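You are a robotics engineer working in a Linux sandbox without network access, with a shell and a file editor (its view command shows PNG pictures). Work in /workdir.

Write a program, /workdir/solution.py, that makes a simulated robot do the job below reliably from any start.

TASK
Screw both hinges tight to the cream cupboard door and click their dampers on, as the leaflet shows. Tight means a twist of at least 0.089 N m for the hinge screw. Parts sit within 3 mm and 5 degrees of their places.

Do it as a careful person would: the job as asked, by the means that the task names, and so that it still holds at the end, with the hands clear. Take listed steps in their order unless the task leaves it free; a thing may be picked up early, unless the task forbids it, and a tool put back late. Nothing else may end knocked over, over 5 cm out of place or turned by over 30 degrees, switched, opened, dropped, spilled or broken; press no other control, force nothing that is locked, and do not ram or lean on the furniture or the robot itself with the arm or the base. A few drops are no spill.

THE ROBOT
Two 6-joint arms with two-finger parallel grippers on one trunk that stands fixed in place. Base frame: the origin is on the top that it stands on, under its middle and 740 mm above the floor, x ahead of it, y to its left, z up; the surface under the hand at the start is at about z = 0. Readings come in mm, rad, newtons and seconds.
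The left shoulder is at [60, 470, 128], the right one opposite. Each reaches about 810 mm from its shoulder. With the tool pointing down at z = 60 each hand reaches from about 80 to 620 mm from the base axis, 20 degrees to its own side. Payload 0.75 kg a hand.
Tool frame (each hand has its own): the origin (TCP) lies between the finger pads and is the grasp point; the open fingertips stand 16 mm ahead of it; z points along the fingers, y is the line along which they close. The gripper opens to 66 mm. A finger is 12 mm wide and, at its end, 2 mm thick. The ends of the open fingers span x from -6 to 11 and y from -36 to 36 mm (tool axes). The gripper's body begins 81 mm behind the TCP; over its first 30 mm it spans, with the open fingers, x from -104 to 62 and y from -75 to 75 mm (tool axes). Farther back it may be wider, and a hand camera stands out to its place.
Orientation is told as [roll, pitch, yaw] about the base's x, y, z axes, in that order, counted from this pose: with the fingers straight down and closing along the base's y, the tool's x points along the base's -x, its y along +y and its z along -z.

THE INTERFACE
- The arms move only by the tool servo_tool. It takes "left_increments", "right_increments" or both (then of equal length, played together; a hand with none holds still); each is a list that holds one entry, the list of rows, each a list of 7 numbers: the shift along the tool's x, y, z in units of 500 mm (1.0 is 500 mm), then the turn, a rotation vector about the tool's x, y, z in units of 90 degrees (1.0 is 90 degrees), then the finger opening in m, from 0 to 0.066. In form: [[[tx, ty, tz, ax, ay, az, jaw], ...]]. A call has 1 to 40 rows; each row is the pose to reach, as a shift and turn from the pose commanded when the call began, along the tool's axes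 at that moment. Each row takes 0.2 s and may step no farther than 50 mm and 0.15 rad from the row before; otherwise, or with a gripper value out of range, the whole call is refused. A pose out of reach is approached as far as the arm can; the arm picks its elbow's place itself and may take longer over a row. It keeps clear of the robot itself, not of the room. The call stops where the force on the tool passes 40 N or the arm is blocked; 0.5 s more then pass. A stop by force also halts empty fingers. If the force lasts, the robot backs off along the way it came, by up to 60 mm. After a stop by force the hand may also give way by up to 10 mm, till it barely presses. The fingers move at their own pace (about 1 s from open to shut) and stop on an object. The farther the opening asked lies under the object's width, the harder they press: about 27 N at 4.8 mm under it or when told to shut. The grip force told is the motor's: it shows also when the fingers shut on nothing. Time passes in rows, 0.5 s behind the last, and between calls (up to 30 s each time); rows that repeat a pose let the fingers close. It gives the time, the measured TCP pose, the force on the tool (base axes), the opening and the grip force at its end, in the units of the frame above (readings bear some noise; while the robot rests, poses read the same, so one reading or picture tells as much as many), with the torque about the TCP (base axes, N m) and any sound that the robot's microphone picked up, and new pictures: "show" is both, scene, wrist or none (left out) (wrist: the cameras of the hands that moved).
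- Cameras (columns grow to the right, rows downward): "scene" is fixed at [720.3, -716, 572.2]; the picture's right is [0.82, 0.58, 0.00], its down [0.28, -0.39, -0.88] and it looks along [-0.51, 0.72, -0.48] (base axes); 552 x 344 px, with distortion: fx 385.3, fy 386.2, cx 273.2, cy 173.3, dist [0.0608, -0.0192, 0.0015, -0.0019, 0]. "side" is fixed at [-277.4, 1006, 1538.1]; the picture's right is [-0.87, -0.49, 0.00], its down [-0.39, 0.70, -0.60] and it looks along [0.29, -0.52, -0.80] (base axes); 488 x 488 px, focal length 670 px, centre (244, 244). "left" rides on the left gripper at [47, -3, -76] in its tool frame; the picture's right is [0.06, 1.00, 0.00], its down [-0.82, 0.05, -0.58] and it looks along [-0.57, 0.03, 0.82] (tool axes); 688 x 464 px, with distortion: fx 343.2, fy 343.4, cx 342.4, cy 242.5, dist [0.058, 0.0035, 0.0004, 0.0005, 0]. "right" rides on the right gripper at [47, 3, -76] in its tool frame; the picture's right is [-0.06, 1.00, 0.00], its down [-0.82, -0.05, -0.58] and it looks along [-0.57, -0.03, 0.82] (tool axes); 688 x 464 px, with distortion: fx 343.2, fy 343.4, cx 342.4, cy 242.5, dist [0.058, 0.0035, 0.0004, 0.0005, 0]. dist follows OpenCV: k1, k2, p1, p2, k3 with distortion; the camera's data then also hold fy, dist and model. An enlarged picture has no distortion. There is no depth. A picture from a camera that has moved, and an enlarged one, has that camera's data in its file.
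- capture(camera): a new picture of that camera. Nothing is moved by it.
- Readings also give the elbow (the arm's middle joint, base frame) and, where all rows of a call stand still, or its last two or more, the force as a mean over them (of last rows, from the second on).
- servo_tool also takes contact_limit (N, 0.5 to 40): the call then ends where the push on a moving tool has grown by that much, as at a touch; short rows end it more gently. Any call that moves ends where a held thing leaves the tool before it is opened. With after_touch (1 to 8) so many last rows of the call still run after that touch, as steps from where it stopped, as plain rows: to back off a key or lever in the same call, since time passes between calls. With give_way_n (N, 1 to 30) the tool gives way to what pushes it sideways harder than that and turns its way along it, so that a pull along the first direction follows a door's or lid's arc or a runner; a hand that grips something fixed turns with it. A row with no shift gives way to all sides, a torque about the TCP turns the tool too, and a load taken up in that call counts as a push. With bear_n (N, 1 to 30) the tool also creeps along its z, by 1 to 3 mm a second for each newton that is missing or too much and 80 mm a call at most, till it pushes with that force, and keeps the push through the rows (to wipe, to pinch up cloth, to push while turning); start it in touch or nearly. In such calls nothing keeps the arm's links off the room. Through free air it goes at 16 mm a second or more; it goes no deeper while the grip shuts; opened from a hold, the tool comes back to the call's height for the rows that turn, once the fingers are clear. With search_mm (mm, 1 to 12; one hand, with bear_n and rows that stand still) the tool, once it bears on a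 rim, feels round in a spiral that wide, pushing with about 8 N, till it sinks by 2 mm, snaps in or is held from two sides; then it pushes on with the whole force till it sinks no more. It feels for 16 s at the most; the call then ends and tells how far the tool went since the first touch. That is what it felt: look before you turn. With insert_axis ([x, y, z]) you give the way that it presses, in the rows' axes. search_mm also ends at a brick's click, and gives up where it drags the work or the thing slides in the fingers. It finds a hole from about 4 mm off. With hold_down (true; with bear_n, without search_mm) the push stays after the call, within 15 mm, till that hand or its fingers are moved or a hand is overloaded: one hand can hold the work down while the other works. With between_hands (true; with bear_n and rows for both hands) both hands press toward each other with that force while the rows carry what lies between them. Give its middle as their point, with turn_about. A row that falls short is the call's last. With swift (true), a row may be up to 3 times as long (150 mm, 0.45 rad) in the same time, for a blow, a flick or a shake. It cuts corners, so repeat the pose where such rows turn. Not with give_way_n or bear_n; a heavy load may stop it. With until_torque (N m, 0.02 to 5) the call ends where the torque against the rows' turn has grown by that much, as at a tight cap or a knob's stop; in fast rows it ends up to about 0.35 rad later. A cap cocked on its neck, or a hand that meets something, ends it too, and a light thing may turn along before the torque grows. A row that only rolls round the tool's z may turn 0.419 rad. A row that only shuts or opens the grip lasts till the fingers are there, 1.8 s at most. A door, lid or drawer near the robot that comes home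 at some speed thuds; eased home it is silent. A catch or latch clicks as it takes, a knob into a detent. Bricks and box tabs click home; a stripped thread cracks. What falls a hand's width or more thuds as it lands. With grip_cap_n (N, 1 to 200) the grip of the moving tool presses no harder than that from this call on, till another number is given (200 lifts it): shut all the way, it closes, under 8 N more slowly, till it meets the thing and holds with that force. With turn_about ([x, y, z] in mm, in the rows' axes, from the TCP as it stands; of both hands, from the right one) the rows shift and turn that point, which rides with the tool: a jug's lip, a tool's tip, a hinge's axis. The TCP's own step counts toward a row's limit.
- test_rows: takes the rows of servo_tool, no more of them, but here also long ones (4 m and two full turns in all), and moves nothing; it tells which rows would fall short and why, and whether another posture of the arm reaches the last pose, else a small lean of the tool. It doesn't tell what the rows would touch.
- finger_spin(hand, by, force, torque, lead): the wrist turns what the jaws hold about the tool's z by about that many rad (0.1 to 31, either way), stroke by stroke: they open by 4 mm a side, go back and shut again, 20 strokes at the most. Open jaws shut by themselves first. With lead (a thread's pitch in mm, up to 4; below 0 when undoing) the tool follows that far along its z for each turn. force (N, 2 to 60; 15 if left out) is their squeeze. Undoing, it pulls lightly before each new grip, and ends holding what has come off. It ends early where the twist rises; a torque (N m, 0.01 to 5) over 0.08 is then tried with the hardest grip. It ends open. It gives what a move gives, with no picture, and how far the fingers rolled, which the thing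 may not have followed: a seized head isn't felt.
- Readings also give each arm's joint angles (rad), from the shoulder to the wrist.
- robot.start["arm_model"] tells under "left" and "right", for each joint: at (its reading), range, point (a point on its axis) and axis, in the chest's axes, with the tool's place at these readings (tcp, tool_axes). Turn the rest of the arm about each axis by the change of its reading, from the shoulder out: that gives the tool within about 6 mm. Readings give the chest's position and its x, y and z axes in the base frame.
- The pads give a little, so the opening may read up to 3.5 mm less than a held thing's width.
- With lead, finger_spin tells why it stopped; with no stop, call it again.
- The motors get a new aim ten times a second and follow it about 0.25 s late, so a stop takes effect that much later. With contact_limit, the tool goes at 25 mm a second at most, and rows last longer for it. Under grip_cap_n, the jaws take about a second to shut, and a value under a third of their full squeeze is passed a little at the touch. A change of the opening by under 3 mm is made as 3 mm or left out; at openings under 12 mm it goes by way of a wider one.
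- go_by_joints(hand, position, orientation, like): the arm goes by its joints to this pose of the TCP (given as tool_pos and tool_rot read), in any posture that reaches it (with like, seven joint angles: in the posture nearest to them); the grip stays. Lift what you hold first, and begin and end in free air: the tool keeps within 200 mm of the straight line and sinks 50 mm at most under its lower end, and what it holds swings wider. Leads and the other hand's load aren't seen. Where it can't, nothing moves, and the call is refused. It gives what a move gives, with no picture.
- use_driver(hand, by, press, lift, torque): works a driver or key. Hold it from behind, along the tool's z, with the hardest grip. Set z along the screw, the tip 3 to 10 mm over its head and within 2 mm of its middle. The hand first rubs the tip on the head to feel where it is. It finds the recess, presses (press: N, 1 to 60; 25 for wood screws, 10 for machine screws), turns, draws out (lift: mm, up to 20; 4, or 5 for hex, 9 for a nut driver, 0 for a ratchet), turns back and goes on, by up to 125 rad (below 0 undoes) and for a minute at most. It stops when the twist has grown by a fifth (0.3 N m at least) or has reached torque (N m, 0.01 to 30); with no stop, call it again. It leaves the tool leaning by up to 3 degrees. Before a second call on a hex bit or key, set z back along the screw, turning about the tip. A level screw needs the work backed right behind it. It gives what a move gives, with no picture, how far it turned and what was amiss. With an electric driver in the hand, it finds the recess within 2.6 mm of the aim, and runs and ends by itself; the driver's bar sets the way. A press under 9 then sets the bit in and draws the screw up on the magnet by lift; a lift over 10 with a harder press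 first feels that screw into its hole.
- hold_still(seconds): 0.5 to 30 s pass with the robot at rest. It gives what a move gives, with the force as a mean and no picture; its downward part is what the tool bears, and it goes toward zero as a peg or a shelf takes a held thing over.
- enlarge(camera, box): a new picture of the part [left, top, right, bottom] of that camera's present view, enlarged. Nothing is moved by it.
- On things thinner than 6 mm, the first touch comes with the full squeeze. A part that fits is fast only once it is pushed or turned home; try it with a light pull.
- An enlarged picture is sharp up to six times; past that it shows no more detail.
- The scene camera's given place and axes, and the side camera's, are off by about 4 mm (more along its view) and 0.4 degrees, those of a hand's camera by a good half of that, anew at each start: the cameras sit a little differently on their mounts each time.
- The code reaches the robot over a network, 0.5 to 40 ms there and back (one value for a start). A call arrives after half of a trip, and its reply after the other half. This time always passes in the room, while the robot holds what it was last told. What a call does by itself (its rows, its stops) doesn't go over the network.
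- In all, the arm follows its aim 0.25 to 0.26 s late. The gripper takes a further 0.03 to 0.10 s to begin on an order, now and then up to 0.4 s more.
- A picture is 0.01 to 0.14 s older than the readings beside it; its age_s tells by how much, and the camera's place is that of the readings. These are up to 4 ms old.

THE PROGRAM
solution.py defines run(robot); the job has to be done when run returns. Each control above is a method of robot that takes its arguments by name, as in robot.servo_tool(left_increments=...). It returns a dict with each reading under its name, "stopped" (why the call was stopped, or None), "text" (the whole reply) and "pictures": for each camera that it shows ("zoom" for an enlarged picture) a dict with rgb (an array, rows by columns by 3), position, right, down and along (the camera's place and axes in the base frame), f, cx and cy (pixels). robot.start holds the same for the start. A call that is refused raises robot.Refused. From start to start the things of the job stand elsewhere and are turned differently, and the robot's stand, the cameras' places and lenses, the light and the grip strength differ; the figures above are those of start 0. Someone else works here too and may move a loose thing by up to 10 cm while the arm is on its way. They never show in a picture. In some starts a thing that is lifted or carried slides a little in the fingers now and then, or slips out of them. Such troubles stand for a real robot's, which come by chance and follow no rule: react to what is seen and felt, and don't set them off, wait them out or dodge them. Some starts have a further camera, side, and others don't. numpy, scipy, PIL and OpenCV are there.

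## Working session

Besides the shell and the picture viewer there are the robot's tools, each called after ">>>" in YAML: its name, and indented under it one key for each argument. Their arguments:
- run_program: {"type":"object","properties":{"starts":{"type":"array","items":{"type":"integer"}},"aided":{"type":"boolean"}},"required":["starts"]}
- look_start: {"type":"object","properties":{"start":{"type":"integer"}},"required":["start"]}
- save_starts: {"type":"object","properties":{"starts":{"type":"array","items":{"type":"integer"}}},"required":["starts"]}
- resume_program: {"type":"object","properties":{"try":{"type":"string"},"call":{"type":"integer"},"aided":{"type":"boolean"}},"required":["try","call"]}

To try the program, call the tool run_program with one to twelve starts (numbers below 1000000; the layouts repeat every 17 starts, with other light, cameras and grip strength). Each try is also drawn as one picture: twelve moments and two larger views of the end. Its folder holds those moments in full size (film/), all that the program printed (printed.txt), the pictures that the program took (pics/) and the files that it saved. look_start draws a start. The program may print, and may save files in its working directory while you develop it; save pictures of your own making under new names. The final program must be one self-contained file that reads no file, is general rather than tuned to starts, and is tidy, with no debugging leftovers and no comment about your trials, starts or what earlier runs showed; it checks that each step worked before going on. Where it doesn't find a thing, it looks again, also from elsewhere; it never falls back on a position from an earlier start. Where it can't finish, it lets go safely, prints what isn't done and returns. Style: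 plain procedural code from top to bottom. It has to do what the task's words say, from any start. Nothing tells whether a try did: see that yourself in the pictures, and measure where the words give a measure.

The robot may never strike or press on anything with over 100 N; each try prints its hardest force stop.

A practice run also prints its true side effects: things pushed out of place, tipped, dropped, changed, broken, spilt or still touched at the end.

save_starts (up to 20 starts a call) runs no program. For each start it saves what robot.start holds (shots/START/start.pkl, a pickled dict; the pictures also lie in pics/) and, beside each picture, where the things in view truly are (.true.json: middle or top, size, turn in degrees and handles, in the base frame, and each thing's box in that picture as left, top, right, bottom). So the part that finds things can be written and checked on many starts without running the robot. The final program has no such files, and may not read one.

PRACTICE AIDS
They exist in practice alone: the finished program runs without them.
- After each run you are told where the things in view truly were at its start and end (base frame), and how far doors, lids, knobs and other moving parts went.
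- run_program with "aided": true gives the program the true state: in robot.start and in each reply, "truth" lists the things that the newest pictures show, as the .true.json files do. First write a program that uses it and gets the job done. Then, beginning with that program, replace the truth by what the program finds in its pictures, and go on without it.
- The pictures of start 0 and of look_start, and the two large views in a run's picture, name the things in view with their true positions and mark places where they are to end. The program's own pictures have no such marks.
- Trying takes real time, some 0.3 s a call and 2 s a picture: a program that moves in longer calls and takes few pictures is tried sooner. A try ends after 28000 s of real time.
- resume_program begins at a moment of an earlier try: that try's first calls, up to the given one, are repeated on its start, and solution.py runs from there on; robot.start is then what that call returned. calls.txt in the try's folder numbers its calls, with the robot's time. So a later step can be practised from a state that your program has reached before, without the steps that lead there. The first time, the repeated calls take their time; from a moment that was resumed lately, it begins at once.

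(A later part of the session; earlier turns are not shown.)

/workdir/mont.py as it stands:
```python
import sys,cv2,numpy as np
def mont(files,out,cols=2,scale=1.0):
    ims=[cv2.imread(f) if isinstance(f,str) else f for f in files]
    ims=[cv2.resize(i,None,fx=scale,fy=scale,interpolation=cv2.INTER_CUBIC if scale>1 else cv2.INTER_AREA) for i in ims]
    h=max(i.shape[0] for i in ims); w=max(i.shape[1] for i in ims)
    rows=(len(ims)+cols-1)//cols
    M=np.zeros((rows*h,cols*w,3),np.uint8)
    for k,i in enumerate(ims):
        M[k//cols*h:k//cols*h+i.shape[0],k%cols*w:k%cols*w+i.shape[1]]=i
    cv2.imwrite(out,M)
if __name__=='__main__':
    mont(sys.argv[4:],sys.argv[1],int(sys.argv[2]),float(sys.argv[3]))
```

```bash
cd /workdir; R=runs/004_start1; ls $R $R/pics; head -c 5000 $R/printed.txt; python3 mont.py v/a.png 3 0.9 $(ls $R/pics/*.png | grep -v 000_)
```

```text
runs/004_start1:
calls.txt
film
film.png
log.pkl
pics
printed.txt
solution.py

runs/004_start1/pics:
000_left.json
000_left.png
000_right.json
000_right.png
000_scene.json
000_scene.png
000_side.json
000_side.png
004_left.json
004_left.png
005_zoom.json
005_zoom.png
053_left.json
053_left.png
054_zoom.json
054_zoom.png
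058_left.json
058_left.png
061_left.json
061_left.png
064_left.json
064_left.png
067_right.json
067_right.png
070_right.json
070_right.png
074_right.json
074_right.png
075_zoom.json
075_zoom.png
/workdir/runs/004_start1 ['.link', 'solution.py', 'printed.txt', 'pics'] True
time: 1.9
left_tool_pos: [265.8, 355.3, 120.8]
left_tool_rot: [-0.007, 0.002, 0.003]
left_ft_force: [6.0, -4.8, 2.1]
left_moment: [0.13, 0.04, 0.06]
left_grip_width: 66.0
left_gripper_force: 0.0
left_joint angles: [0.503, -0.34, 0.0, 2.286, 0.007, 1.194, 0.503]
left_elbow: [21.9, 491.0, 431.1]
right_tool_pos: [321.6, -144.3, 211.0]
right_tool_rot: [-0.012, 0.01, 0.007]
right_ft_force: [3.2, 4.0, 2.4]
right_moment: [0.04, 0.13, 0.0]
right_grip_width: 66.0
right_gripper_force: 0.0
right_joint angles: [0.894, 0.211, 0.0, 1.353, 0.0, 1.595, 0.887]
right_elbow: [136.0, -376.1, 409.0]
left joints allow a turn about the tool's z of: [3.491, -2.443]
chest position: [0.1, 0.1, 128.0]
chest axes: [[1.0, 0.0, 0.0], [0.0, 1.0, 0.0], [0.0, 0.0, 1.0]]
dict_keys(['stopped', 'text', 'time', 'left_tool_pos', 'left_tool_rot', 'left_ft_force', 'left_moment', 'left_grip_width', 'left_gripper_force', 'left_joint angles', 'left_elbow', 'right_tool_pos', 'right_tool_rot', 'right_ft_force', 'right_moment', 'right_grip_width', 'right_gripper_force', 'right_joint angles', 'right_elbow', "left joints allow a turn about the tool's z of", 'chest position', 'chest axes', 'truth', 'pictures'])
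 t 2.7 [263.3, 357.9, 120.1] [-0.29 -0.23  0.  ] F [4.7, -5.1, 1.6] w 66.0 0.0 None
 t 3.5 [263.5, 359.2, 119.7] [-0.06 -0.34 -0.11] F [2.5, -0.8, 0.7] w 66.0 0.1 None
taken dict_keys(['stopped', 'text', 'taken', 'truth', 'pictures'])
x1 t 4.3 [263.1, 359.4, 119.6] [ 0.   -0.23 -0.11] F [-1.3, -2.0, 0.0] w 66.0 0.1 None
x1 t 5.0 [263.3, 359.7, 119.3] [ 0.   -0.11 -0.23] F [-3.7, 0.5, 0.1] w 66.0 0.1 None
x1 t 5.7 [263.4, 359.7, 118.6] [ 0.11  0.11 -0.17] F [-3.6, 1.6, -0.1] w 66.0 0.2 None
x1 t 6.4 [263.9, 360.6, 118.4] [ 0.11  0.11 -0.17] F [-5.1, 0.0, -1.5] w 66.0 0.0 None
x1 t 7.2 [264.0, 360.5, 117.9] [ 0.17  0.23 -0.17] F [-6.2, 0.9, -1.6] w 66.0 0.0 None
x1 t 7.9 [264.7, 360.7, 117.6] [ 0.29  0.4  -0.23] F [-6.8, 2.1, -3.8] w 66.0 0.0 None
x-1 t 8.6 [264.9, 360.7, 117.7] [ 0.17  0.29 -0.17] F [-4.3, 0.8, -1.5] w 66.0 0.0 None
x-1 t 9.3 [265.0, 360.6, 117.8] [ 0.17  0.29 -0.17] F [-0.8, 0.5, -1.5] w 66.0 0.0 None
x-1 t 10.1 [265.0, 360.6, 117.8] [ 0.17  0.29 -0.17] F [-0.4, -0.5, -0.4] w 66.0 0.0 None
x-1 t 10.8 [265.0, 360.5, 117.9] [ 0.17  0.29 -0.17] F [3.1, -1.5, -1.3] w 66.0 0.1 None
x-1 t 11.5 [265.3, 360.4, 118.0] [ 0.17  0.23 -0.17] F [6.6, -1.6, 1.7] w 66.0 0.0 None
x-1 t 12.2 [265.2, 360.4, 118.8] [ 0.11  0.   -0.23] F [6.7, -2.7, 1.0] w 66.0 0.1 None
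x-1 t 12.9 [264.6, 360.4, 119.6] [ 0.   -0.11 -0.11] F [7.6, -1.4, 0.6] w 66.0 0.2 None
y1 t 13.7 [263.8, 360.6, 119.6] [ 0.   -0.11 -0.11] F [6.8, -3.1, 0.2] w 66.0 0.0 None
y1 t 14.4 [263.7, 360.7, 119.6] [ 0.   -0.11 -0.11] F [7.0, -2.9, 1.1] w 66.0 0.0 None
y1 t 15.1 [262.8, 361.0, 120.1] [ 0.    0.   -0.11] F [5.7, -3.0, -0.4] w 66.0 0.1 None
y1 t 15.8 [262.5, 361.3, 120.1] [ 0.    0.   -0.23] F [5.5, -4.0, 1.3] w 66.0 0.1 None
y1 t 16.6 [262.4, 363.0, 120.0] [ 0.    0.   -0.23] F [5.8, -4.8, 1.4] w 66.0 0.0 None
y1 t 17.3 [262.3, 363.4, 119.9] [ 0.    0.   -0.23] F [5.6, -5.2, 0.7] w 66.0 0.0 None
y-1 t 18.0 [262.0, 363.7, 119.7] [ 0.    0.   -0.23] F [4.1, -3.8, 1.5] w 66.0 0.0 None
y-1 t 18.7 [262.0, 363.7, 119.7] [ 0.    0.   -0.23] F [4.0, -1.4, 1.9] w 66.0 0.0 None
y-1 t 19.4 [262.0, 363.7, 119.6] [ 0.    0.   -0.11] F [1.1, 1.1, 0.5] w 66.0 0.0 None
y-1 t 20.2 [261.9, 363.4, 119.6] [ 0.    0.   -0.11] F [-0.9, 1.9, 0.9] w 66.0 0.0 None
y-1 t 20.9 [261.4, 362.0, 119.6] [ 0.    0.   -0.11] F [-0.3, 2.2, 1.1] w 66.0 0.1 None
y-1 t 21.6 [261.2, 361.7, 119.6] [ 0.    0.   -0.11] F [-1.7, 2.9, 1.9] w 66.0 0.1 None
y-1 t 22.3 [261.1, 361.3, 119.6] [0. 0. 0.] F [-1.5, 2.3, 1.8] w 66.0 0.2 None
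z1 t 23.1 [260.8, 360.8, 119.6] [ 0.    0.   -0.11] F [-2.0, 2.8, -2.2] w 66.0 0.0 None
z1 t 23.8 [260.0, 360.9, 119.5] [ 0.11  0.17 -0.11] F [-1.4, 2.7, -2.9] w 66.0 0.1 None
z1 t 24.5 [259.4, 361.0, 119.6] [ 0.17  0.29 -0.11] F [-0.4, 1.0, -2.6] w 66.0 0.0 None
z1 t 25.2 [259.2, 360.9, 120.4] [ 0.29  0.4  -0.11] F [-2.9, 2.6, -4.4] w 66.0 0.0 None
z1 t 26.0 [259.0, 361.0, 120.7] [ 0.29  0.52 -0.11] F [-1.6, 1.9, -5.2] w 66.0 0.1 None
z1 t 26.7 [259.6, 360.7, 121.7] [ 0.29  0.52 -0.11] F [-2.5, 2.2, -4.8] w 66.0 0.0 None
z-1 t 27.4 [259.5, 360.7, 121.8] [ 0.29  0.52 -0.11] F [0.1, 1.5, -2.8] w 66.0 0.1 None
z-1 t 28.1 [260.1, 360.4, 122.1] [ 0.23  0.29 -0.11] F [-1.1, -0.1, -2.0] w 66.0 0.1 None
z-1 t 28.9 [261.3, 359.8, 122.1] [ 0.    0.   -0.06] F [1.0, 1.5, 1.3] w 66.0 0.1 None
z-1 t 29.6 [261.4, 359.8, 122.1] [ 0.    0.   -0.06] F [0.4, 0.3, 0.0] w 66.0 0.1 None
z-1 t 30.3 [261.8, 359.3, 122.1] [-0.11 -0.17 -0.11] F [-0.1, 1.2, 1.6] w 66.0 0.1 None
z-1 t 31.0 [262.7, 359.0, 121.9] [-0.17 -0.4  -0.11] F [0.7, 0.0, 3.2] w 66.0 0.0 None
z-1 t 31.7 [262.6, 359.0, 121.4] [-0.17 -0.52 -0.11] F [1.4, -0.3, 3.5] w 66.0 0.0 None
21.271990537643433
 t 34.6 [560.4, 271.3, 75.8] [ 0.11  0.52 -0.11] F [-12.0, 3.6, -2.7] w 66
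```

View /workdir/v/a.png

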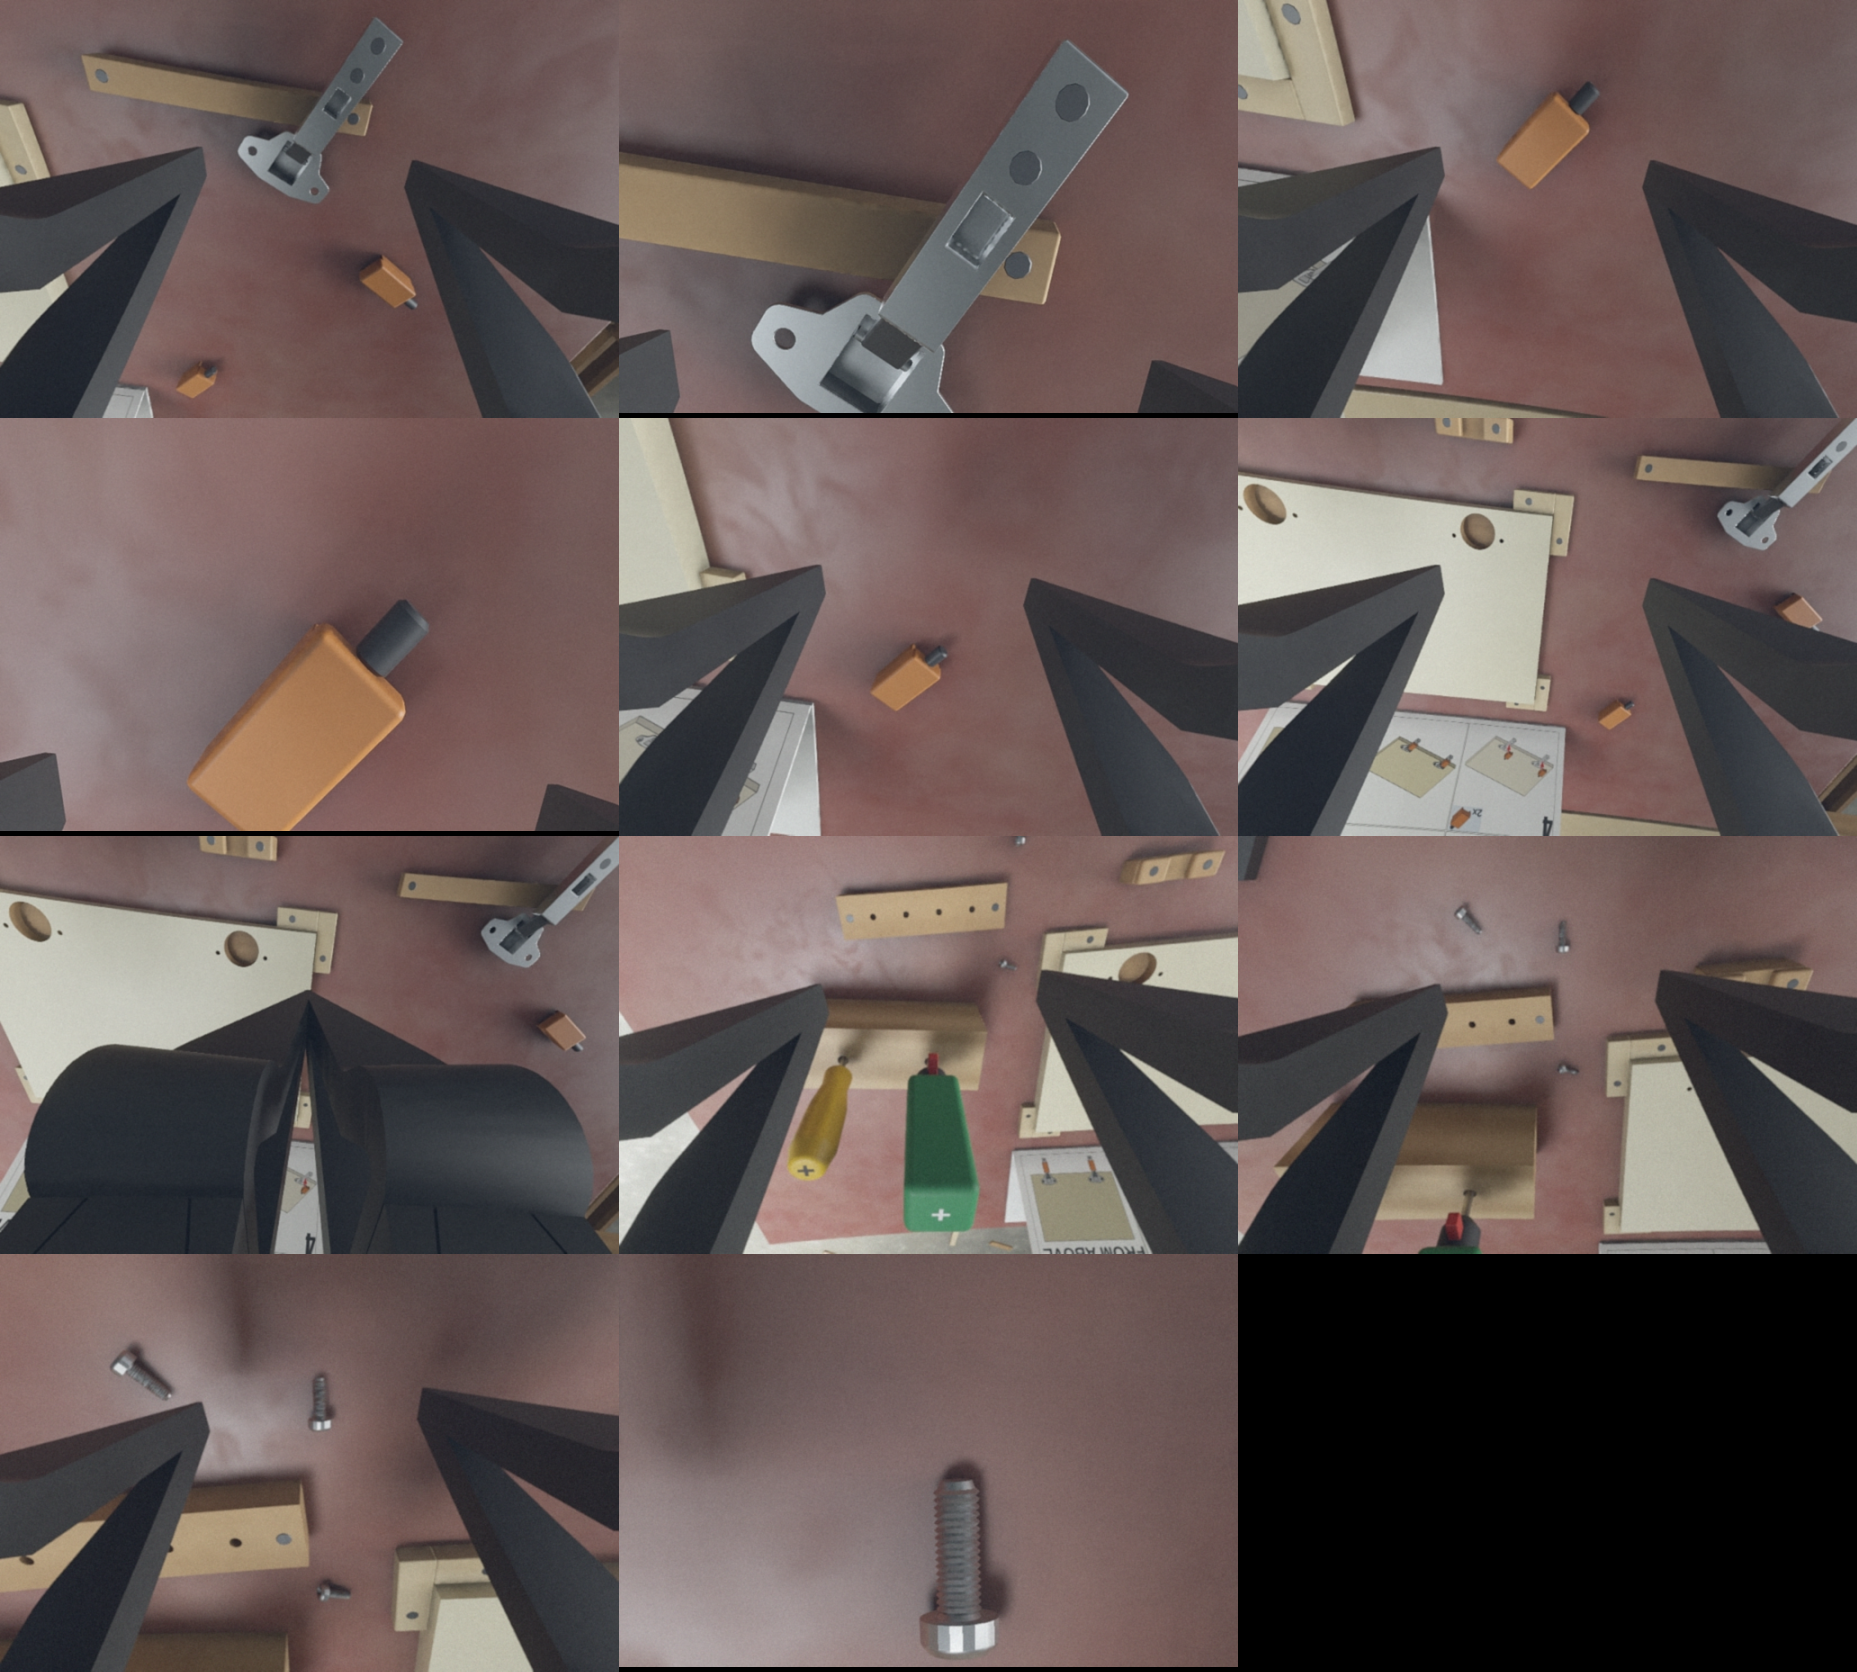

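```bash
cd /workdir; cat > lib1.py <<'E'
import numpy as np, cv2, pickle, time, os
from scipy.spatial.transform import Rotation as Rot
from scipy.optimize import least_squares
np.set_printoptions(precision=2,suppress=True,linewidth=200)
DOWN=np.diag([-1.,1,-1])
LOG=[]
class S: pass
JI=[0,1,3,4,5,6]
def rv(v): return Rot.from_rotvec(v).as_matrix()
def lg(R): return Rot.from_matrix(R).as_rotvec()
def T(p=(0,0,0),R=None):
    M=np.eye(4); M[:3,3]=p
    if R is not None: M[:3,:3]=R
    return M
inv=np.linalg.inv
def rpy2R(r): return Rot.from_euler('xyz',r).as_matrix()@DOWN
def R2rpy(R): return Rot.from_matrix(R@DOWN).as_euler('xyz')
def ori(yaw=0,pitch=0,roll=0):
    return Rot.from_euler('ZYX',[yaw,pitch,roll],degrees=True).as_matrix()@DOWN
def setup(start):
    S.m={}
    for h in('left','right'):
        m=start['arm_model'][h]; c=np.array([0,0,128.])
        ax=np.array(m['axis'])[JI]; ax/=np.linalg.norm(ax,axis=1)[:,None]
        S.m[h]=dict(at=np.array(m['at'])[JI],pt=np.array(m['point'])[JI]+c,ax=ax,T=T(np.array(m['tcp'])+c,Rot.from_matrix(np.array(m['tool_axes']).T).as_matrix()),rng=np.array(m['range'])[JI])
def fk(h,q,jac=False):
    m=S.m[h]; M=np.eye(4); A=[];P=[]
    Rs=Rot.from_rotvec(m['ax']*(q-m['at'])[:,None]).as_matrix()
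    for j in range(6):
        A.append(M[:3,:3]@m['ax'][j]); P.append(M[:3,:3]@m['pt'][j]+M[:3,3])
        M=M@T(m['pt'][j]-Rs[j]@m['pt'][j],Rs[j])
    M=M@m['T']
    if not jac: return M
    A=np.array(A);P=np.array(P)
    return M,np.vstack([np.cross(A,M[:3,3]-P).T,A.T]),A,P
def diff(A,B): return np.r_[A[:3,3]-B[:3,3],lg(A[:3,:3]@B[:3,:3].T)]
def ik(h,G,q):
    q=np.array(q,float)
    for _ in range(40):
        M,J,_,_=fk(h,q,True); e=diff(G,M)
        d=np.linalg.solve(J,e); n=abs(d).max()
        q+=d*min(1,.3/max(n,1e-9))
        if n<1e-6: break
    return q
def rpose(r,h): return T(r[h+'_tool_pos'],rpy2R(r[h+'_tool_rot']))
def rq(r,h): return np.array(r[h+'_joint angles'])[JI]
def init(robot):
    S.robot=robot; S.r=robot.start; S.jaw={'left':.066,'right':.066}; LOG.append(('start',{},robot.start,{})); S.cmd={}
    setup(robot.start)
def call(name,**k):
    r=getattr(S.robot,name)(**k)
    if 'left_tool_pos' in r: S.r=r
    LOG.append((name,k,r,dict(S.cmd)))
    return r
def jump(h,G):
    S.cmd[h]=G
    return call('go_by_joints',hand=h,position=list(map(float,G[:3,3])),orientation=list(map(float,R2rpy(G[:3,:3]))),like=S.r[h+'_joint angles'])
def path(h,Gs,jaw=None,**k):
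    if jaw is not None: S.jaw[h]=jaw/1000
    rows=[]
    for G in Gs:
        D=inv(S.cmd[h])@G
        rows.append(list(map(float,[*(D[:3,3]/500),*(lg(D[:3,:3])/(np.pi/2)),S.jaw[h]])))
    S.cmd[h]=Gs[-1]
    return call('servo_tool',**{h+'_increments':[rows]},**k)
def line(A,B,v=40,w=.12):
    d=diff(B,A); n=int(max(1,np.ceil(np.linalg.norm(d[:3])/v),np.ceil(np.linalg.norm(d[3:])/w)))
    return [T(A[:3,3]+d[:3]*i/n,rv(d[3:]*i/n)@A[:3,:3]) for i in range(1,n+1)]
def goto(h,G,v=40,w=.12,hold=0,**k):
    return path(h,line(S.cmd[h],G,v,w)+[G]*hold,**k)
def show(h,tag=''):
    r=S.r; print(tag,'t',r['time'],r[h+'_tool_pos'],np.degrees(r[h+'_tool_rot']),'F',r[h+'_ft_force'],'w',r[h+'_grip_width'],r[h+'_gripper_force'],r['stopped'])
def dump():
    pickle.dump(LOG,open('log.pkl','wb'))
E
cat > m.py <<'E'
def run(robot):
    init(robot)
    rng=np.random.default_rng(1)
    door=[t for t in robot.start['truth'] if t['name']=='cupboard door'][0]['centre']
    print(door)
    park={'left':T([230,400,250],ori()),'right':T([200,-330,300],ori())}
    for h in park:
        r=jump(h,park[h]); show(h,'park')
    print(r['text'])
    for h in park:
        sg=1 if h=='left' else -1
        for i in range(36):
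            yaw=rng.uniform(-70,70); pitch=rng.uniform(-10,35); roll=rng.uniform(-12,12)
            R=ori(yaw,pitch,roll)
            look=np.array([door[0]-70,door[1]+rng.uniform(-60,60),18])
            cam=look-R@np.array([-.4,0,.92])*rng.uniform(260,400)
            p=cam-R@np.array([47,0,-76])
            p[0]=np.clip(p[0],200,450)
            if h=='right' and p[1]<door[1]-120: p[2]=max(p[2],260)
            goto(h,T(p,R),hold=1); show(h,i)
            call('capture',camera=h)
        goto(h,park[h])
    dump()
E
cat lib1.py m.py > solution.py
```

```text
(no output)
```

>>> run_program:
  starts: [1,2,6]
  aided: true

```text
start 1: the program ran to its end; ended at 177 s after 148 calls; force stops 0; side effects: hinge tools was pushed out of place; hinge tools power is still touched; picture: runs/005_start1/film.png
truly, at the start (base frame, mm): cup hinge middle [264.0, 358.0, 15.0], turned -117.0 degrees; cup hinge middle [152.0, -45.0, 11.0], turned -5.0 degrees; hinge damper middle [560.0, 271.0, 9.0], turned 54.0 degrees; hinge screw middle [192.0, -305.0, 3.0], turned -22.0 degrees; hinge screw middle [318.0, -244.0, 3.0], turned 6.0 degrees; hinge damper middle [388.0, 436.0, 9.0], turned -35.0 degrees; hinge screw middle [207.0, -244.0, 3.0], turned -126.0 degrees; hinge screw middle [137.0, -145.0, 3.0], turned -65.0 degrees; electric cross screwdriver middle [386.0, -332.0, 159.0], turned -96.0 degrees; way bar (green end pushed in: it drives in; red: o middle [382.0, -332.0, 108.0], slid to 5.0 (shut -5.0, open 5.0); electric cross screwdriver shaft middle [387.0, -333.0, 55.0], turned to 0.0 degrees (shut 0.0, open 360.0); cupboard door middle [430.0, -20.0, 9.0], turned -90.0 degrees; cross screwdriver middle [379.0, -416.0, 101.0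], turned -96.0 degrees; tool block middle [383.0, -375.0, 35.0], turned -96.0 degrees; leaflet middle [701.0, -7.0, 133.0], turned -90.0 degrees
truly, at the end (base frame, mm): cup hinge middle [264.0, 358.0, 15.0], turned -117.0 degrees; cup hinge middle [152.0, -45.0, 11.0], turned -5.0 degrees; hinge damper middle [560.0, 271.0, 9.0], turned 54.0 degrees; hinge screw middle [192.0, -305.0, 3.0], turned -22.0 degrees; hinge screw middle [318.0, -244.0, 3.0], turned 6.0 degrees; hinge damper middle [388.0, 436.0, 9.0], turned -35.0 degrees; hinge screw middle [207.0, -244.0, 3.0], turned -126.0 degrees; hinge screw middle [137.0, -145.0, 3.0], turned -65.0 degrees; electric cross screwdriver middle [411.0, -427.0, 159.0], turned -142.0 degrees; cross screwdriver middle [378.0, -503.0, 101.0], turned -112.0 degrees; tool block middle [394.0, -462.0, 35.0], turned -111.0 degrees; cupboard door middle [430.0, -20.0, 9.0], turned -90.0 degrees
truly, parts that move: way bar (green end pushed in: it drives in; red: o slides from -5 (shut) to 5 (open) mm: 5 at the start, 5 to 5 on the way, 5 at the end; electric cross screwdriver shaft turns from 0 (shut) to 360 (open) degrees: 0 at the start, 0 to 0 on the way, 0 at the end
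2.0, -3.8] w 66.0 0.0 None
9 t 106.8 [338.5, -173.9, 107.9] [-30.71 -10.31  87.83] F [3.9, 8.4, -1.2] w 66.0 0.0 None
10 t 110.0 [202.4, -85.1, 201.4] [  4.41 -11.12  13.18] F [-1.0, -8.8, -2.7] w 66.0 0.1 None
11 t 113.1 [306.6, -53.8, 110.2] [-16.1   10.31  90.87] F [-5.9, -11.2, -1.0] w 66.0 0.2 None
12 t 116.7 [263.0, -53.0, 113.6] [  0.11 -17.02   1.89] F [4.1, 11.1, 0.0] w 66.0 0.0 None
13 t 118.2 [196.5, -73.3, 134.7] [ -8.19 -22.4   22.12] F [1.6, 10.8, 0.0] w 66.0 0.1 None
14 t 120.6 [282.4, -154.2, 72.2] [-21.2  -26.18  76.66] F [2.3, 7.7, -2.3] w 66.0 0.1 None
15 t 122.3 [245.8, -152.6, 88.7] [-17.19 -34.09  42.51] F [-0.4, -6.6, -0.3] w 66.0 0.0 None
16 t 124.3 [339.2, -94.7, 237.1] [-14.73   6.25  47.61] F [-9.0, -13.8, -6.9] w 66.0 0.0 None
17 t 127.2 [208.7, -96.9, 83.4] [ 26.47 -27.62 -10.2 ] F [1.5, 0.7, 3.7] w 66.0 0.0 None
18 t 128.8 [223.5, -61.6, 129.4] [  5.9  -16.39   3.72] F [-3.1, -9.3, -1.5] w 66.0 0.1 None
19 t 130.5 [396.2, -129.7, 142.7] [15.13  9.17  1.72] F [-9.7, -7.0, -3.1] w 66.0 0.1 None
20 t 133.3 [291.2, -138.6, 64.6] [ -8.71 -28.53  54.37] F [4.9, 7.9, -1.8] w 66.0 0.1 None
21 t 135.8 [313.7, -71.2, 210.9] [-15.18  15.41  89.67] F [-5.4, -14.6, -5.5] w 66.0 0.2 None
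22 t 139.4 [141.8, -35.3, 103.2] [ -0.69 -33.29   5.39] F [-0.6, 1.2, 3.0] w 66.0 0.1 None
23 t 143.5 [398.9, -154.9, 145.1] [-19.48   5.79 115.79] F [-7.2, -6.9, -3.0] w 66.0 0.1 None
24 t 147.1 [293.7, -112.4, 149.4] [  1.89 -10.43  25.1 ] F [6.8, 9.1, 0.3] w 66.0 0.1 None
25 t 149.2 [309.4, -24.0, 118.1] [-17.65  12.66  59.7 ] F [-7.6, -17.8, -2.9] w 66.0 0.1 None
26 t 151.0 [325.2, -133.0, 155.5] [-3.04 -9.11 39.99] F [6.5, 8.0, 1.1] w 66.0 0.1 None
27 t 154.1 [374.3, -118.2, 134.6] [-25.04  17.42 109.09] F [-0.9, -1.1, 1.8] w 66.0 0.0 None
28 t 158.2 [298.2, -186.4, 104.9] [ 16.96 -28.53  14.09] F [4.1, 7.8, -2.0] w 66.0 0.1 None
29 t 160.1 [363.8, -86.7, 134.7] [ 2.52 -3.21 -3.61] F [-8.4, -10.5, -2.8] w 66.0 0.0 None
30 t 161.9 [334.0, -137.4, 139.1] [ 8.08 -9.11 24.29] F [7.2, 8.8, 0.4] w 66.0 0.1 None
31 t 165.2 [216.6, -85.0, 187.5] [-34.78  14.73  92.19] F [-0.6, -10.5, -3.0] w 66.0 0.0 None
32 t 168.8 [313.0, -91.5, 174.7] [-0.97 -5.96 12.2 ] F [2.0, 3.2, -0.1] w 66.0 0.0 None
33 t 171.0 [298.9, -165.4, 194.2] [-12.38  -9.8   58.84] F [4.7, 8.6, 2.5] w 66.0 0.0 None
34 t 172.9 [370.1, -92.1, 150.3] [ 1.2   5.79 25.78] F [-9.6, -10.8, -3.3] w 66.0 0.0 None
35 t 174.9 [317.8, -123.4, 93.8] [ -8.42 -15.18  54.2 ] F [5.8, 9.4, -2.6] w 66.0 0.0 None

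start 2: the program ran to its end; ended at 178 s after 148 calls; force stops 0; side effects: hinge tools pz is still touched; picture: runs/005_start2/film.png
truly, at the start (base frame, mm): cup hinge middle [214.0, 290.0, 15.0], turned 109.0 degrees; cup hinge middle [443.0, 388.0, 11.0], turned 108.0 degrees; hinge damper middle [408.0, 202.0, 9.0], turned -174.0 degrees; hinge screw middle [188.0, -405.0, 3.0], turned -177.0 degrees; hinge damper middle [186.0, 37.0, 9.0], turned -37.0 degrees; hinge screw middle [412.0, -506.0, 3.0], turned 8.0 degrees; electric cross screwdriver middle [421.0, -286.0, 159.0], turned -101.0 degrees; way bar (green end pushed in: it drives in; red: o middle [417.0, -285.0, 108.0], slid to 5.0 (shut -5.0, open 5.0); cross screwdriver middle [407.0, -369.0, 101.0], turned -101.0 degrees; electric cross screwdriver shaft middle [422.0, -286.0, 55.0], turned to 0.0 degrees (shut 0.0, open 360.0); tool block middle [415.0, -328.0, 35.0], turned -101.0 degrees; cupboard door middle [430.0, -20.0, 9.0], turned -90.0 degrees; leaflet middle [689.0, 12.0, 133.0], turned -89.0 degrees
truly, at the end (base frame, mm): cup hinge middle [214.0, 290.0, 15.0], turned 109.0 degrees; cup hinge middle [443.0, 388.0, 11.0], turned 108.0 degrees; hinge damper middle [408.0, 202.0, 9.0], turned -174.0 degrees; hinge damper middle [186.0, 37.0, 9.0], turned -37.0 degrees; hinge screw middle [412.0, -506.0, 3.0], turned 8.0 degrees; cross screwdriver middle [432.0, -393.0, 105.0], turned -60.0 degrees; electric cross screwdriver middle [445.0, -310.0, 162.0], turned -67.0 degrees; way bar (green end pushed in: it drives in; red: o middle [435.0, -310.0, 112.0], slid to 5.0 (shut -5.0, open 5.0); tool block middle [427.0, -348.0, 39.0], turned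 -95.0 degrees; electric cross screwdriver shaft middle [433.0, -306.0, 59.0], turned to -0.0 degrees (shut 0.0, open 360.0); cupboard door middle [430.0, -20.0, 9.0], turned -90.0 degrees
truly, parts that move: way bar (green end pushed in: it drives in; red: o slides from -5 (shut) to 5 (open) mm: 5 at the start, 5 to 5 on the way, 5 at the end; electric cross screwdriver shaft turns from 0 (shut) to 360 (open) degrees: 0 at the start, 0 to 0 on the way, -0 at the end
14.9, -4.2] w 66.0 0.2 None
9 t 107.5 [338.5, -175.8, 110.0] [-30.6  -10.6   87.83] F [4.1, 8.6, 0.3] w 66.0 0.0 None
10 t 110.7 [202.4, -87.4, 202.3] [  4.3  -10.89  13.01] F [-1.1, -10.6, -4.6] w 66.0 0.0 None
11 t 113.9 [305.2, -55.3, 111.3] [-16.1   10.37  90.7 ] F [-6.7, -13.1, -2.6] w 66.0 0.2 None
12 t 117.4 [262.9, -55.4, 114.1] [  0.   -16.84   1.72] F [4.4, 12.7, -0.4] w 66.0 0.1 None
13 t 119.0 [195.2, -75.9, 135.4] [ -8.42 -22.52  22.  ] F [1.9, 11.8, 0.7] w 66.0 0.1 None
14 t 121.3 [280.6, -156.6, 74.4] [-21.08 -26.3   76.49] F [2.3, 9.9, -1.3] w 66.0 0.1 None
15 t 123.1 [246.8, -157.0, 89.1] [-17.53 -33.8   42.69] F [-0.6, -8.2, -0.3] w 66.0 0.0 None
16 t 125.1 [338.3, -99.3, 238.0] [-14.5    6.13  47.5 ] F [-10.2, -15.8, -8.8] w 66.0 0.0 None
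17 t 128.0 [210.7, -101.4, 84.2] [ 26.7 -27.5 -10.6] F [2.1, 2.5, 4.3] w 66.0 0.0 None
18 t 129.6 [224.2, -63.8, 130.1] [  5.67 -16.73   3.5 ] F [-4.2, -10.7, -2.8] w 66.0 0.0 None
19 t 131.4 [394.6, -130.4, 142.7] [15.3  9.   1.6] F [-10.8, -9.5, -2.8] w 66.0 0.0 None
20 t 134.2 [290.6, -140.5, 67.0] [ -8.71 -28.59  54.32] F [6.2, 7.0, -1.4] w 66.0 0.1 None
21 t 136.7 [314.5, -73.2, 210.3] [-15.3   15.7   89.09] F [-6.7, -16.0, -6.7] w 66.0 0.1 None
22 t 140.3 [141.0, -36.8, 103.1] [ -0.97 -33.4    5.39] F [1.2, 0.5, 2.7] w 66.0 0.2 None
23 t 144.4 [397.9, -157.2, 144.9] [-19.19   5.5  115.79] F [-8.0, -8.1, -2.3] w 66.0 0.2 None
24 t 148.0 [291.9, -114.0, 151.5] [  2.01 -10.49  24.81] F [6.3, 10.0, 1.1] w 66.0 0.1 None
25 t 150.2 [309.0, -28.2, 118.6] [-17.42  13.01  59.42] F [-8.2, -19.2, -4.0] w 66.0 0.0 None
26 t 151.9 [323.5, -136.1, 154.7] [-3.15 -9.17 40.11] F [6.9, 10.3, 1.1] w 66.0 0.1 None
27 t 155.1 [374.2, -120.1, 136.9] [-25.21  17.19 108.8 ] F [1.8, 1.8, 4.0] w 66.0 0.1 None
28 t 159.1 [296.5, -188.0, 105.2] [ 17.02 -28.82  14.44] F [6.0, 6.6, -2.0] w 66.0 0.0 None
29 t 161.1 [360.8, -88.6, 134.0] [ 2.41 -2.81 -3.21] F [-8.7, -11.3, -2.8] w 66.0 0.1 None
30 t 162.8 [332.7, -139.0, 140.1] [ 8.42 -9.22 24.01] F [7.1, 10.0, 2.3] w 66.0 0.1 None
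31 t 166.2 [216.6, -88.1, 188.1] [-34.61  14.78  92.02] F [-1.3, -11.9, -3.1] w 66.0 0.0 None
32 t 169.8 [313.0, -92.2, 172.9] [-1.03 -6.19 11.97] F [6.4, 9.7, 2.0] w 66.0 0.1 None
33 t 171.9 [297.9, -167.3, 195.3] [-12.32 -10.2   58.38] F [5.2, 9.0, 2.8] w 66.0 0.1 None
34 t 173.9 [369.3, -95.0, 150.8] [ 1.2   5.67 26.01] F [-11.3, -12.0, -4.8] w 66.0 0.0 None
35 t 175.8 [317.4, -124.6, 94.9] [ -8.48 -15.18  53.97] F [5.8, 9.2, -1.2] w 66.0 0.2 None

start 6: the program ran to its end; ended at 175 s after 148 calls; force stops 0; side effects: none; picture: runs/005_start6/film.png
truly, at the start (base frame, mm): cup hinge middle [524.0, 346.0, 11.0], turned -81.0 degrees; cup hinge middle [234.0, 77.0, 11.0], turned 119.0 degrees; hinge damper middle [221.0, 215.0, 9.0], turned 54.0 degrees; hinge screw middle [215.0, -134.0, 3.0], turned -92.0 degrees; hinge screw middle [284.0, -38.0, 4.0], turned -102.0 degrees; hinge damper middle [490.0, 447.0, 9.0], turned 102.0 degrees; hinge screw middle [177.0, -38.0, 4.0], turned -159.0 degrees; hinge screw middle [89.0, -168.0, 3.0], turned 180.0 degrees; cupboard door middle [430.0, 30.0, 9.0], turned -90.0 degrees; electric cross screwdriver middle [466.0, -263.0, 159.0], turned -100.0 degrees; way bar (green end pushed in: it drives in; red: o middle [462.0, -262.0, 108.0], slid to 5.0 (shut -5.0, open 5.0); cross screwdriver middle [452.0, -346.0, 101.0], turned -100.0 degrees; tool block middle [460.0, -306.0, 35.0], turned -100.0 degrees; leaflet middle [707.0, 92.0, 133.0], turned -90.0 degrees
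truly, at the end (base frame, mm): cup hinge middle [524.0, 346.0, 11.0], turned -81.0 degrees; cup hinge middle [234.0, 77.0, 11.0], turned 119.0 degrees; hinge damper middle [221.0, 215.0, 9.0], turned 54.0 degrees; hinge screw middle [215.0, -134.0, 3.0], turned -92.0 degrees; hinge screw middle [284.0, -38.0, 4.0], turned -102.0 degrees; hinge damper middle [490.0, 447.0, 9.0], turned 102.0 degrees; hinge screw middle [177.0, -38.0, 4.0], turned -159.0 degrees; hinge screw middle [89.0, -168.0, 3.0], turned 180.0 degrees; cross screwdriver middle [452.0, -346.0, 101.0], turned -100.0 degrees; electric cross screwdriver middle [466.0, -263.0, 159.0], turned -100.0 degrees; way bar (green end pushed in: it drives in; red: o middle [462.0, -262.0, 108.0], slid to 5.0 (shut -5.0, open 5.0); tool block middle [460.0, -306.0, 35.0], turned -100.0 degrees
truly, parts that move: way bar (green end pushed in: it drives in; red: o slides from -5 (shut) to 5 (open) mm: 5 at the start, 5 to 5 on the way, 5 at the end; electric cross screwdriver shaft turns from 0 (shut) to 360 (open) degrees: 0 at the start, 0 to 0 on the way, 0 at the end
4.9] w 65.9 0.1 None
9 t 104.9 [320.8, -173.3, 118.5] [-31.17 -11.57  83.77] F [4.2, 8.8, -0.4] w 65.9 0.0 None
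10 t 108.0 [187.9, -76.8, 210.8] [  5.21 -11.8    9.4 ] F [-2.6, -10.1, -4.8] w 65.9 0.1 None
11 t 111.2 [293.3, -49.5, 122.3] [-16.79   9.34  87.09] F [-5.5, -11.3, -0.8] w 65.9 0.1 None
12 t 114.7 [252.0, -47.0, 123.4] [  1.2  -17.7   -2.18] F [4.7, 12.3, 0.9] w 65.9 0.1 None
13 t 116.2 [182.8, -62.4, 143.4] [ -7.51 -23.78  18.11] F [1.5, 11.1, -0.6] w 65.9 0.0 None
14 t 118.5 [264.0, -149.0, 83.7] [-21.6  -27.22  72.88] F [0.7, 9.1, -2.0] w 65.9 0.1 None
15 t 120.3 [229.6, -146.3, 97.4] [-17.19 -35.18  39.19] F [0.2, -8.0, 0.3] w 65.9 0.1 None
16 t 122.2 [320.5, -97.1, 248.5] [-14.5    4.98  43.72] F [-9.5, -15.8, -8.1] w 65.9 0.0 None
17 t 125.1 [195.1, -87.7, 93.2] [ 27.79 -27.73 -14.61] F [0.2, 1.1, 4.8] w 65.9 0.1 None
18 t 126.6 [209.3, -52.3, 138.8] [  6.88 -17.53  -0.4 ] F [-3.2, -10.8, -2.5] w 65.9 0.1 None
19 t 128.4 [378.1, -132.7, 153.9] [16.1   8.54 -1.78] F [-7.2, -4.4, -1.2] w 65.9 0.1 None
20 t 131.1 [275.8, -132.8, 75.8] [ -8.54 -29.68  50.82] F [4.8, 8.5, -1.7] w 65.9 0.1 None
21 t 133.7 [299.6, -70.3, 222.2] [-16.1   14.5   85.71] F [-6.5, -14.0, -6.3] w 65.9 0.1 None
22 t 137.3 [131.6, -21.0, 109.6] [ -0.29 -33.92   1.32] F [2.2, -4.4, 0.7] w 65.9 0.1 None
23 t 141.4 [380.0, -158.4, 155.1] [-20.28   5.16 111.9 ] F [-6.7, -6.6, -2.7] w 65.9 0.1 None
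24 t 144.9 [277.0, -107.7, 159.1] [  2.64 -11.52  21.2 ] F [6.1, 10.2, 1.7] w 65.9 0.0 None
25 t 147.1 [300.8, -22.3, 128.7] [-17.59  11.8   55.81] F [-8.2, -19.9, -4.8] w 65.9 0.0 None
26 t 148.8 [306.2, -133.0, 164.8] [ -2.69 -10.31  36.73] F [5.7, 9.9, 1.9] w 65.9 0.0 None
27 t 151.9 [358.1, -118.4, 145.1] [-26.41  16.5  104.79] F [0.4, 0.6, 3.4] w 65.9 0.0 None
28 t 156.0 [279.2, -182.9, 114.0] [ 17.82 -29.62   9.51] F [5.0, 6.8, 1.0] w 65.9 0.0 None
29 t 157.9 [347.0, -87.5, 143.3] [ 3.38 -3.32 -7.22] F [-8.2, -10.7, -3.0] w 65.9 0.0 None
30 t 159.6 [313.2, -136.2, 149.6] [  9.   -10.31  20.4 ] F [6.6, 8.8, 2.3] w 65.9 0.1 None
31 t 163.0 [202.0, -77.6, 198.1] [-35.52  13.58  88.52] F [-0.3, -11.8, -3.4] w 65.9 0.1 None
32 t 166.5 [296.8, -86.3, 181.7] [-0.4  -7.05  8.48] F [6.1, 11.7, 2.5] w 65.9 0.0 None
33 t 168.6 [281.1, -165.0, 204.3] [-12.49 -11.23  54.55] F [5.8, 8.7, 2.8] w 65.9 0.1 None
34 t 170.6 [356.0, -93.7, 161.0] [ 1.72  4.7  22.12] F [-8.9, -11.4, -3.5] w 65.9 0.0 None
35 t 172.5 [301.2, -119.0, 104.5] [ -8.77 -16.62  50.59] F [4.8, 9.4, -1.3] w 65.9 0.1 None
```

```bash
cd /workdir; cat > an.py <<'E'
from lib1 import *
import sys
L=pickle.load(open(sys.argv[1]+'/log.pkl','rb')); setup(L[0][2])
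n=0
for name,k,r,cmd in L:
    if 'left_tool_pos' in r and cmd:
        h=k.get('hand') or ('left' if 'left_increments' in k else 'right')
        d=diff(rpose(r,h),cmd[h])
        if n<8 or 36<n<46: print(name,h,cmd[h][:3,3],d[:3],np.degrees(d[3:]),r['stopped'],r['text'].split('\n')[0][:100], [x for x in r['text'].split('\n') if ':' not in x])
        n+=1
print(L[2][2]['text'])
E
python3 an.py runs/005_start1
```

```text
go_by_joints left [230. 400. 250.] [ 0.7 -1.3 -2. ] [ 0.23  0.4  -0.  ] None time: 1.6 []
go_by_joints right [ 200. -330.  300.] [ 0.8  2.3 -2.4] [-0.29  0.29  0.12] None time: 3.1 []
servo_tool left [405.35  65.36 227.41] [-17.55  40.84  -8.41] [ 2.13 -3.07 -0.07] None time: 5.5 []
servo_tool left [385.   -12.33 192.94] [ -0.1  114.03  24.26] [-3.45  2.59 14.81] None time: 6.3 []
servo_tool left [333.58  13.47 231.73] [ -2.58 101.83  21.27] [-2.98  2.55 14.03] None time: 8.6 []
servo_tool left [276.32 -37.99 209.39] [ 7.38 91.19 28.41] [-3.16  2.2  14.89] None time: 10.8 []
servo_tool left [279.06 -16.92 309.82] [ 2.04 95.72 29.58] [-3.31  1.99 13.73] None time: 12.9 []
servo_tool left [314.65 -56.96 323.51] [-19.35 128.26  19.09] [ 5.02 -2.29 16.2 ] None time: 13.7 []
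servo_tool left [255.83  36.16 203.64] [-18.73 151.74 -48.84] [ 1.18  8.5  43.69] None time: 79.4 []
servo_tool left [230. 400. 250.] [-232.3   17.3  -29.3] [ 0.49  7.01 43.1 ] None time: 81.9 []
servo_tool right [324.9   28.7  189.67] [-17.9  -58.     7.63] [ 0.56 -0.61 -6.19] None time: 84.4 []
servo_tool right [426.96  14.07 266.81] [-120.86  -43.57  -69.11] [ -0.87 -26.73  55.38] None time: 85.1 []
servo_tool right [351.21  16.21 194.29] [-53.11 -90.51 -98.79] [ -1.26 -26.17  54.27] None time: 88.1 []
servo_tool right [314.14 -56.83 216.67] [ 11.66 -90.97 -96.17] [ -0.78 -26.08  55.69] None time: 90.4 []
servo_tool right [296.77 -50.84 301.43] [ -14.97 -128.56 -116.43] [ -1.28 -25.99  54.56] None time: 91.8 []
servo_tool right [341.62  22.82 225.07] [ -66.42 -109.72  -98.77] [ -0.75 -26.67  54.59] None time: 93.5 []
servo_tool right [384.46 -36.23 258.89] [-56.46 -53.07 -81.29] [ -1.05 -25.87  55.67] None time: 97.1 []
time: 3.1
left_tool_pos: [230.1, 398.9, 247.5]
left_tool_rot: [0.004, 0.009, -0.002]
left_ft_force: [2.9, -3.5, 4.1]
left_moment: [0.01, 0.11, 0.11]
left_grip_width: 66.0
left_gripper_force: 0.0
left_joint angles: [0.396, -0.569, 0.0, 2.025, 0.0, 1.696, 0.394]
left_elbow: [-43.1, 513.0, 413.1]
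right_tool_pos: [200.8, -327.7, 297.6]
right_tool_rot: [-0.005, 0.005, 0.002]
right_ft_force: [2.0, 4.8, 3.5]
right_moment: [0.12, 0.02, -0.11]
right_grip_width: 66.0
right_gripper_force: 0.0
right_joint angles: [0.792, -0.489, 0.0, 1.801, 0.0, 1.838, 0.789]
right_elbow: [-2.1, -532.9, 420.7]
chest position: [0.1, 0.1, 128.0]
chest axes: [[1.0, 0.0, 0.0], [0.0, 1.0, 0.0], [0.0, 0.0, 1.0]]
```

```bash
cd /workdir; cat > an.py <<'E'
from lib1 import *
import sys
L=pickle.load(open(sys.argv[1]+'/log.pkl','rb')); setup(L[0][2])
base=set(L[0][2].keys())|{'truth'}
n=0
for i,(name,k,r,cmd) in enumerate(L):
    if 'left_tool_pos' in r and cmd:
        h=k.get('hand') or ('left' if 'left_increments' in k else 'right')
        ex={a:b for a,b in r.items() if a not in base and 'allow' not in a}
        if n<4 or ex: print(i,name,h,cmd[h][:3,3],np.degrees(R2rpy(cmd[h][:3,:3])),len(k.get(h+'_increments',[[]])[0]),rq(r,h),ex)
        if n==2: print(r['text'])
        n+=1
E
python3 an.py runs/005_start1
```

```text
1 go_by_joints left [230. 400. 250.] [0. 0. 0.] 0 [ 0.4  -0.57  2.02  0.    1.7   0.39] {}
2 go_by_joints right [ 200. -330.  300.] [0. 0. 0.] 0 [ 0.79 -0.49  1.8   0.    1.84  0.79] {}
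3 servo_tool left [405.35  65.36 227.41] [-8.54 32.77  1.66] 11 [0.67 0.82 0.4  0.52 2.19 1.  ] {'left hand out of reach, approached as far as the arm can': 'row 9 (row 9: joint 5 at its end (1 is at the shoulder); short by 7.0 mm and 0.017 rad)'}
time: 5.5
left_tool_pos: [387.8, 106.2, 219.0]
left_tool_rot: [-0.108, 0.517, 0.049]
left_ft_force: [-14.2, 10.2, -4.8]
left_moment: [-0.06, -0.15, -0.03]
left_grip_width: 66.0
left_gripper_force: 0.1
left_joint angles: [0.672, 0.824, 0.0, 0.396, 0.52, 2.187, 0.997]
left_elbow: [263.8, 308.1, 288.1]
left hand out of reach, approached as far as the arm can: row 9 (row 9: joint 5 at its end (1 is at the shoulder); short by 7.0 mm and 0.017 rad)
right_tool_pos: [200.3, -328.1, 297.3]
right_tool_rot: [-0.007, 0.006, 0.002]
right_ft_force: [2.2, 3.7, 2.8]
right_moment: [0.09, -0.04, -0.07]
right_grip_width: 66.0
right_gripper_force: 0.0
right_joint angles: [0.792, -0.49, 0.0, 1.805, 0.0, 1.838, 0.789]
right_elbow: [-2.1, -532.9, 420.7]
left joints allow a turn about the tool's z of: [4.014, -1.92]
chest position: [0.1, 0.1, 128.0]
chest axes: [[1.0, 0.0, 0.0], [0.0, 1.0, 0.0], [0.0, 0.0, 1.0]]
5 servo_tool left [385.   -12.33 192.94] [ -2.18  27.25 -10.73] 4 [0.68 0.84 0.38 0.52 2.19 1.  ] {'left hand out of reach, approached as far as the arm can': 'row 1 (row 1: joint 5 at its end (1 is at the shoulder); short by 24.0 mm and 0.087 rad)'}
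13 servo_tool left [314.65 -56.96 323.51] [-5.35 14.36 31.47] 3 [0.98 0.6  0.26 0.18 2.19 1.93] {'left hand out of reach, approached as far as the arm can': 'row 1 (row 1: joint 5 at its end (1 is at the shoulder); short by 14.0 mm and 0.052 rad)'}
19 servo_tool left [398.68 -46.1  306.04] [ 2.23 28.37 19.79] 9 [0.86 0.7  0.33 0.22 2.18 1.89] {'left hand out of reach, approached as far as the arm can': 'row 5 (row 5: joint 5 at its end (1 is at the shoulder); short by 5.0 mm and 0.017 rad)'}
21 servo_tool left [320.48 -91.61 301.55] [ 6.07 12.99  1.33] 5 [0.86 0.72 0.32 0.21 2.18 1.89] {'left hand out of reach, approached as far as the arm can': 'row 1 (row 1: joint 5 at its end (1 is at the shoulder); short by 20.0 mm and 0.105 rad)'}
33 servo_tool left [313.49   4.76 311.02] [ 10.06  20.31 -66.57] 4 [1.   0.43 0.89 0.04 2.19 0.83] {'left hand out of reach, approached as far as the arm can': 'row 3 (row 3: joint 5 at its end (1 is at the shoulder); short by 17.0 mm and 0.105 rad)'}
35 servo_tool left [ 280.44 -120.29  288.41] [ 6.44  1.05 22.45] 15 [0.96 0.72 0.38 0.07 2.19 1.81] {'left hand out of reach, approached as far as the arm can': 'row 10 (row 10: joint 5 at its end (1 is at the shoulder); short by 11.0 mm and 0.105 rad)'}
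37 servo_tool left [397.4  -43.71 231.83] [ -8.05  27.15 -61.22] 14 [0.67 0.65 0.73 0.22 2.19 0.38] {'left hand out of reach, approached as far as the arm can': 'row 12 (row 12: joint 5 at its end (1 is at the shoulder); short by 11.0 mm and 0.122 rad)'}
69 servo_tool left [271.21 -70.85 316.15] [ 10.58   7.8  -26.74] 6 [0.82 0.57 0.67 0.21 2.19 1.18] {'left hand out of reach, approached as far as the arm can': 'row 3 (row 3: joint 5 at its end (1 is at the shoulder); short by 7.0 mm and 0.017 rad)'}
75 servo_tool left [230. 400. 250.] [ 0.  0. -0.] 10 [ 2.29 -1.03  2.31  0.07  1.76  3.05] {'left hand out of reach, approached as far as the arm can': 'row 10 (row 10: joint 6 at its end (1 is at the shoulder); short by 32.0 mm and 0.017 rad)'}
76 servo_tool right [324.9   28.7  189.67] [-6.98  9.93 34.75] 11 [ 1.07  0.89  0.26 -0.02  2.19  0.55] {'right hand out of reach, approached as far as the arm can': 'row 9 (row 9: joint 5 at its end (1 is at the shoulder); short by 22.0 mm and 0.035 rad)'}
78 servo_tool right [426.96  14.07 266.81] [ -5.71  34.96 -27.51] 11 [ 1.07  0.9   0.25 -0.02  2.2   0.55] {'right hand out of reach, approached as far as the arm can': 'row 1 (row 1: joint 5 at its end (1 is at the shoulder); short by 12.0 mm and 0.087 rad)'}
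```

```bash
cd /workdir; R=runs/005_start6; python3 mont.py v/a.png 4 0.65 $(ls $R/pics/*.png | grep -v 000_ | awk 'NR%6==1')
```

```text
(no output)
```

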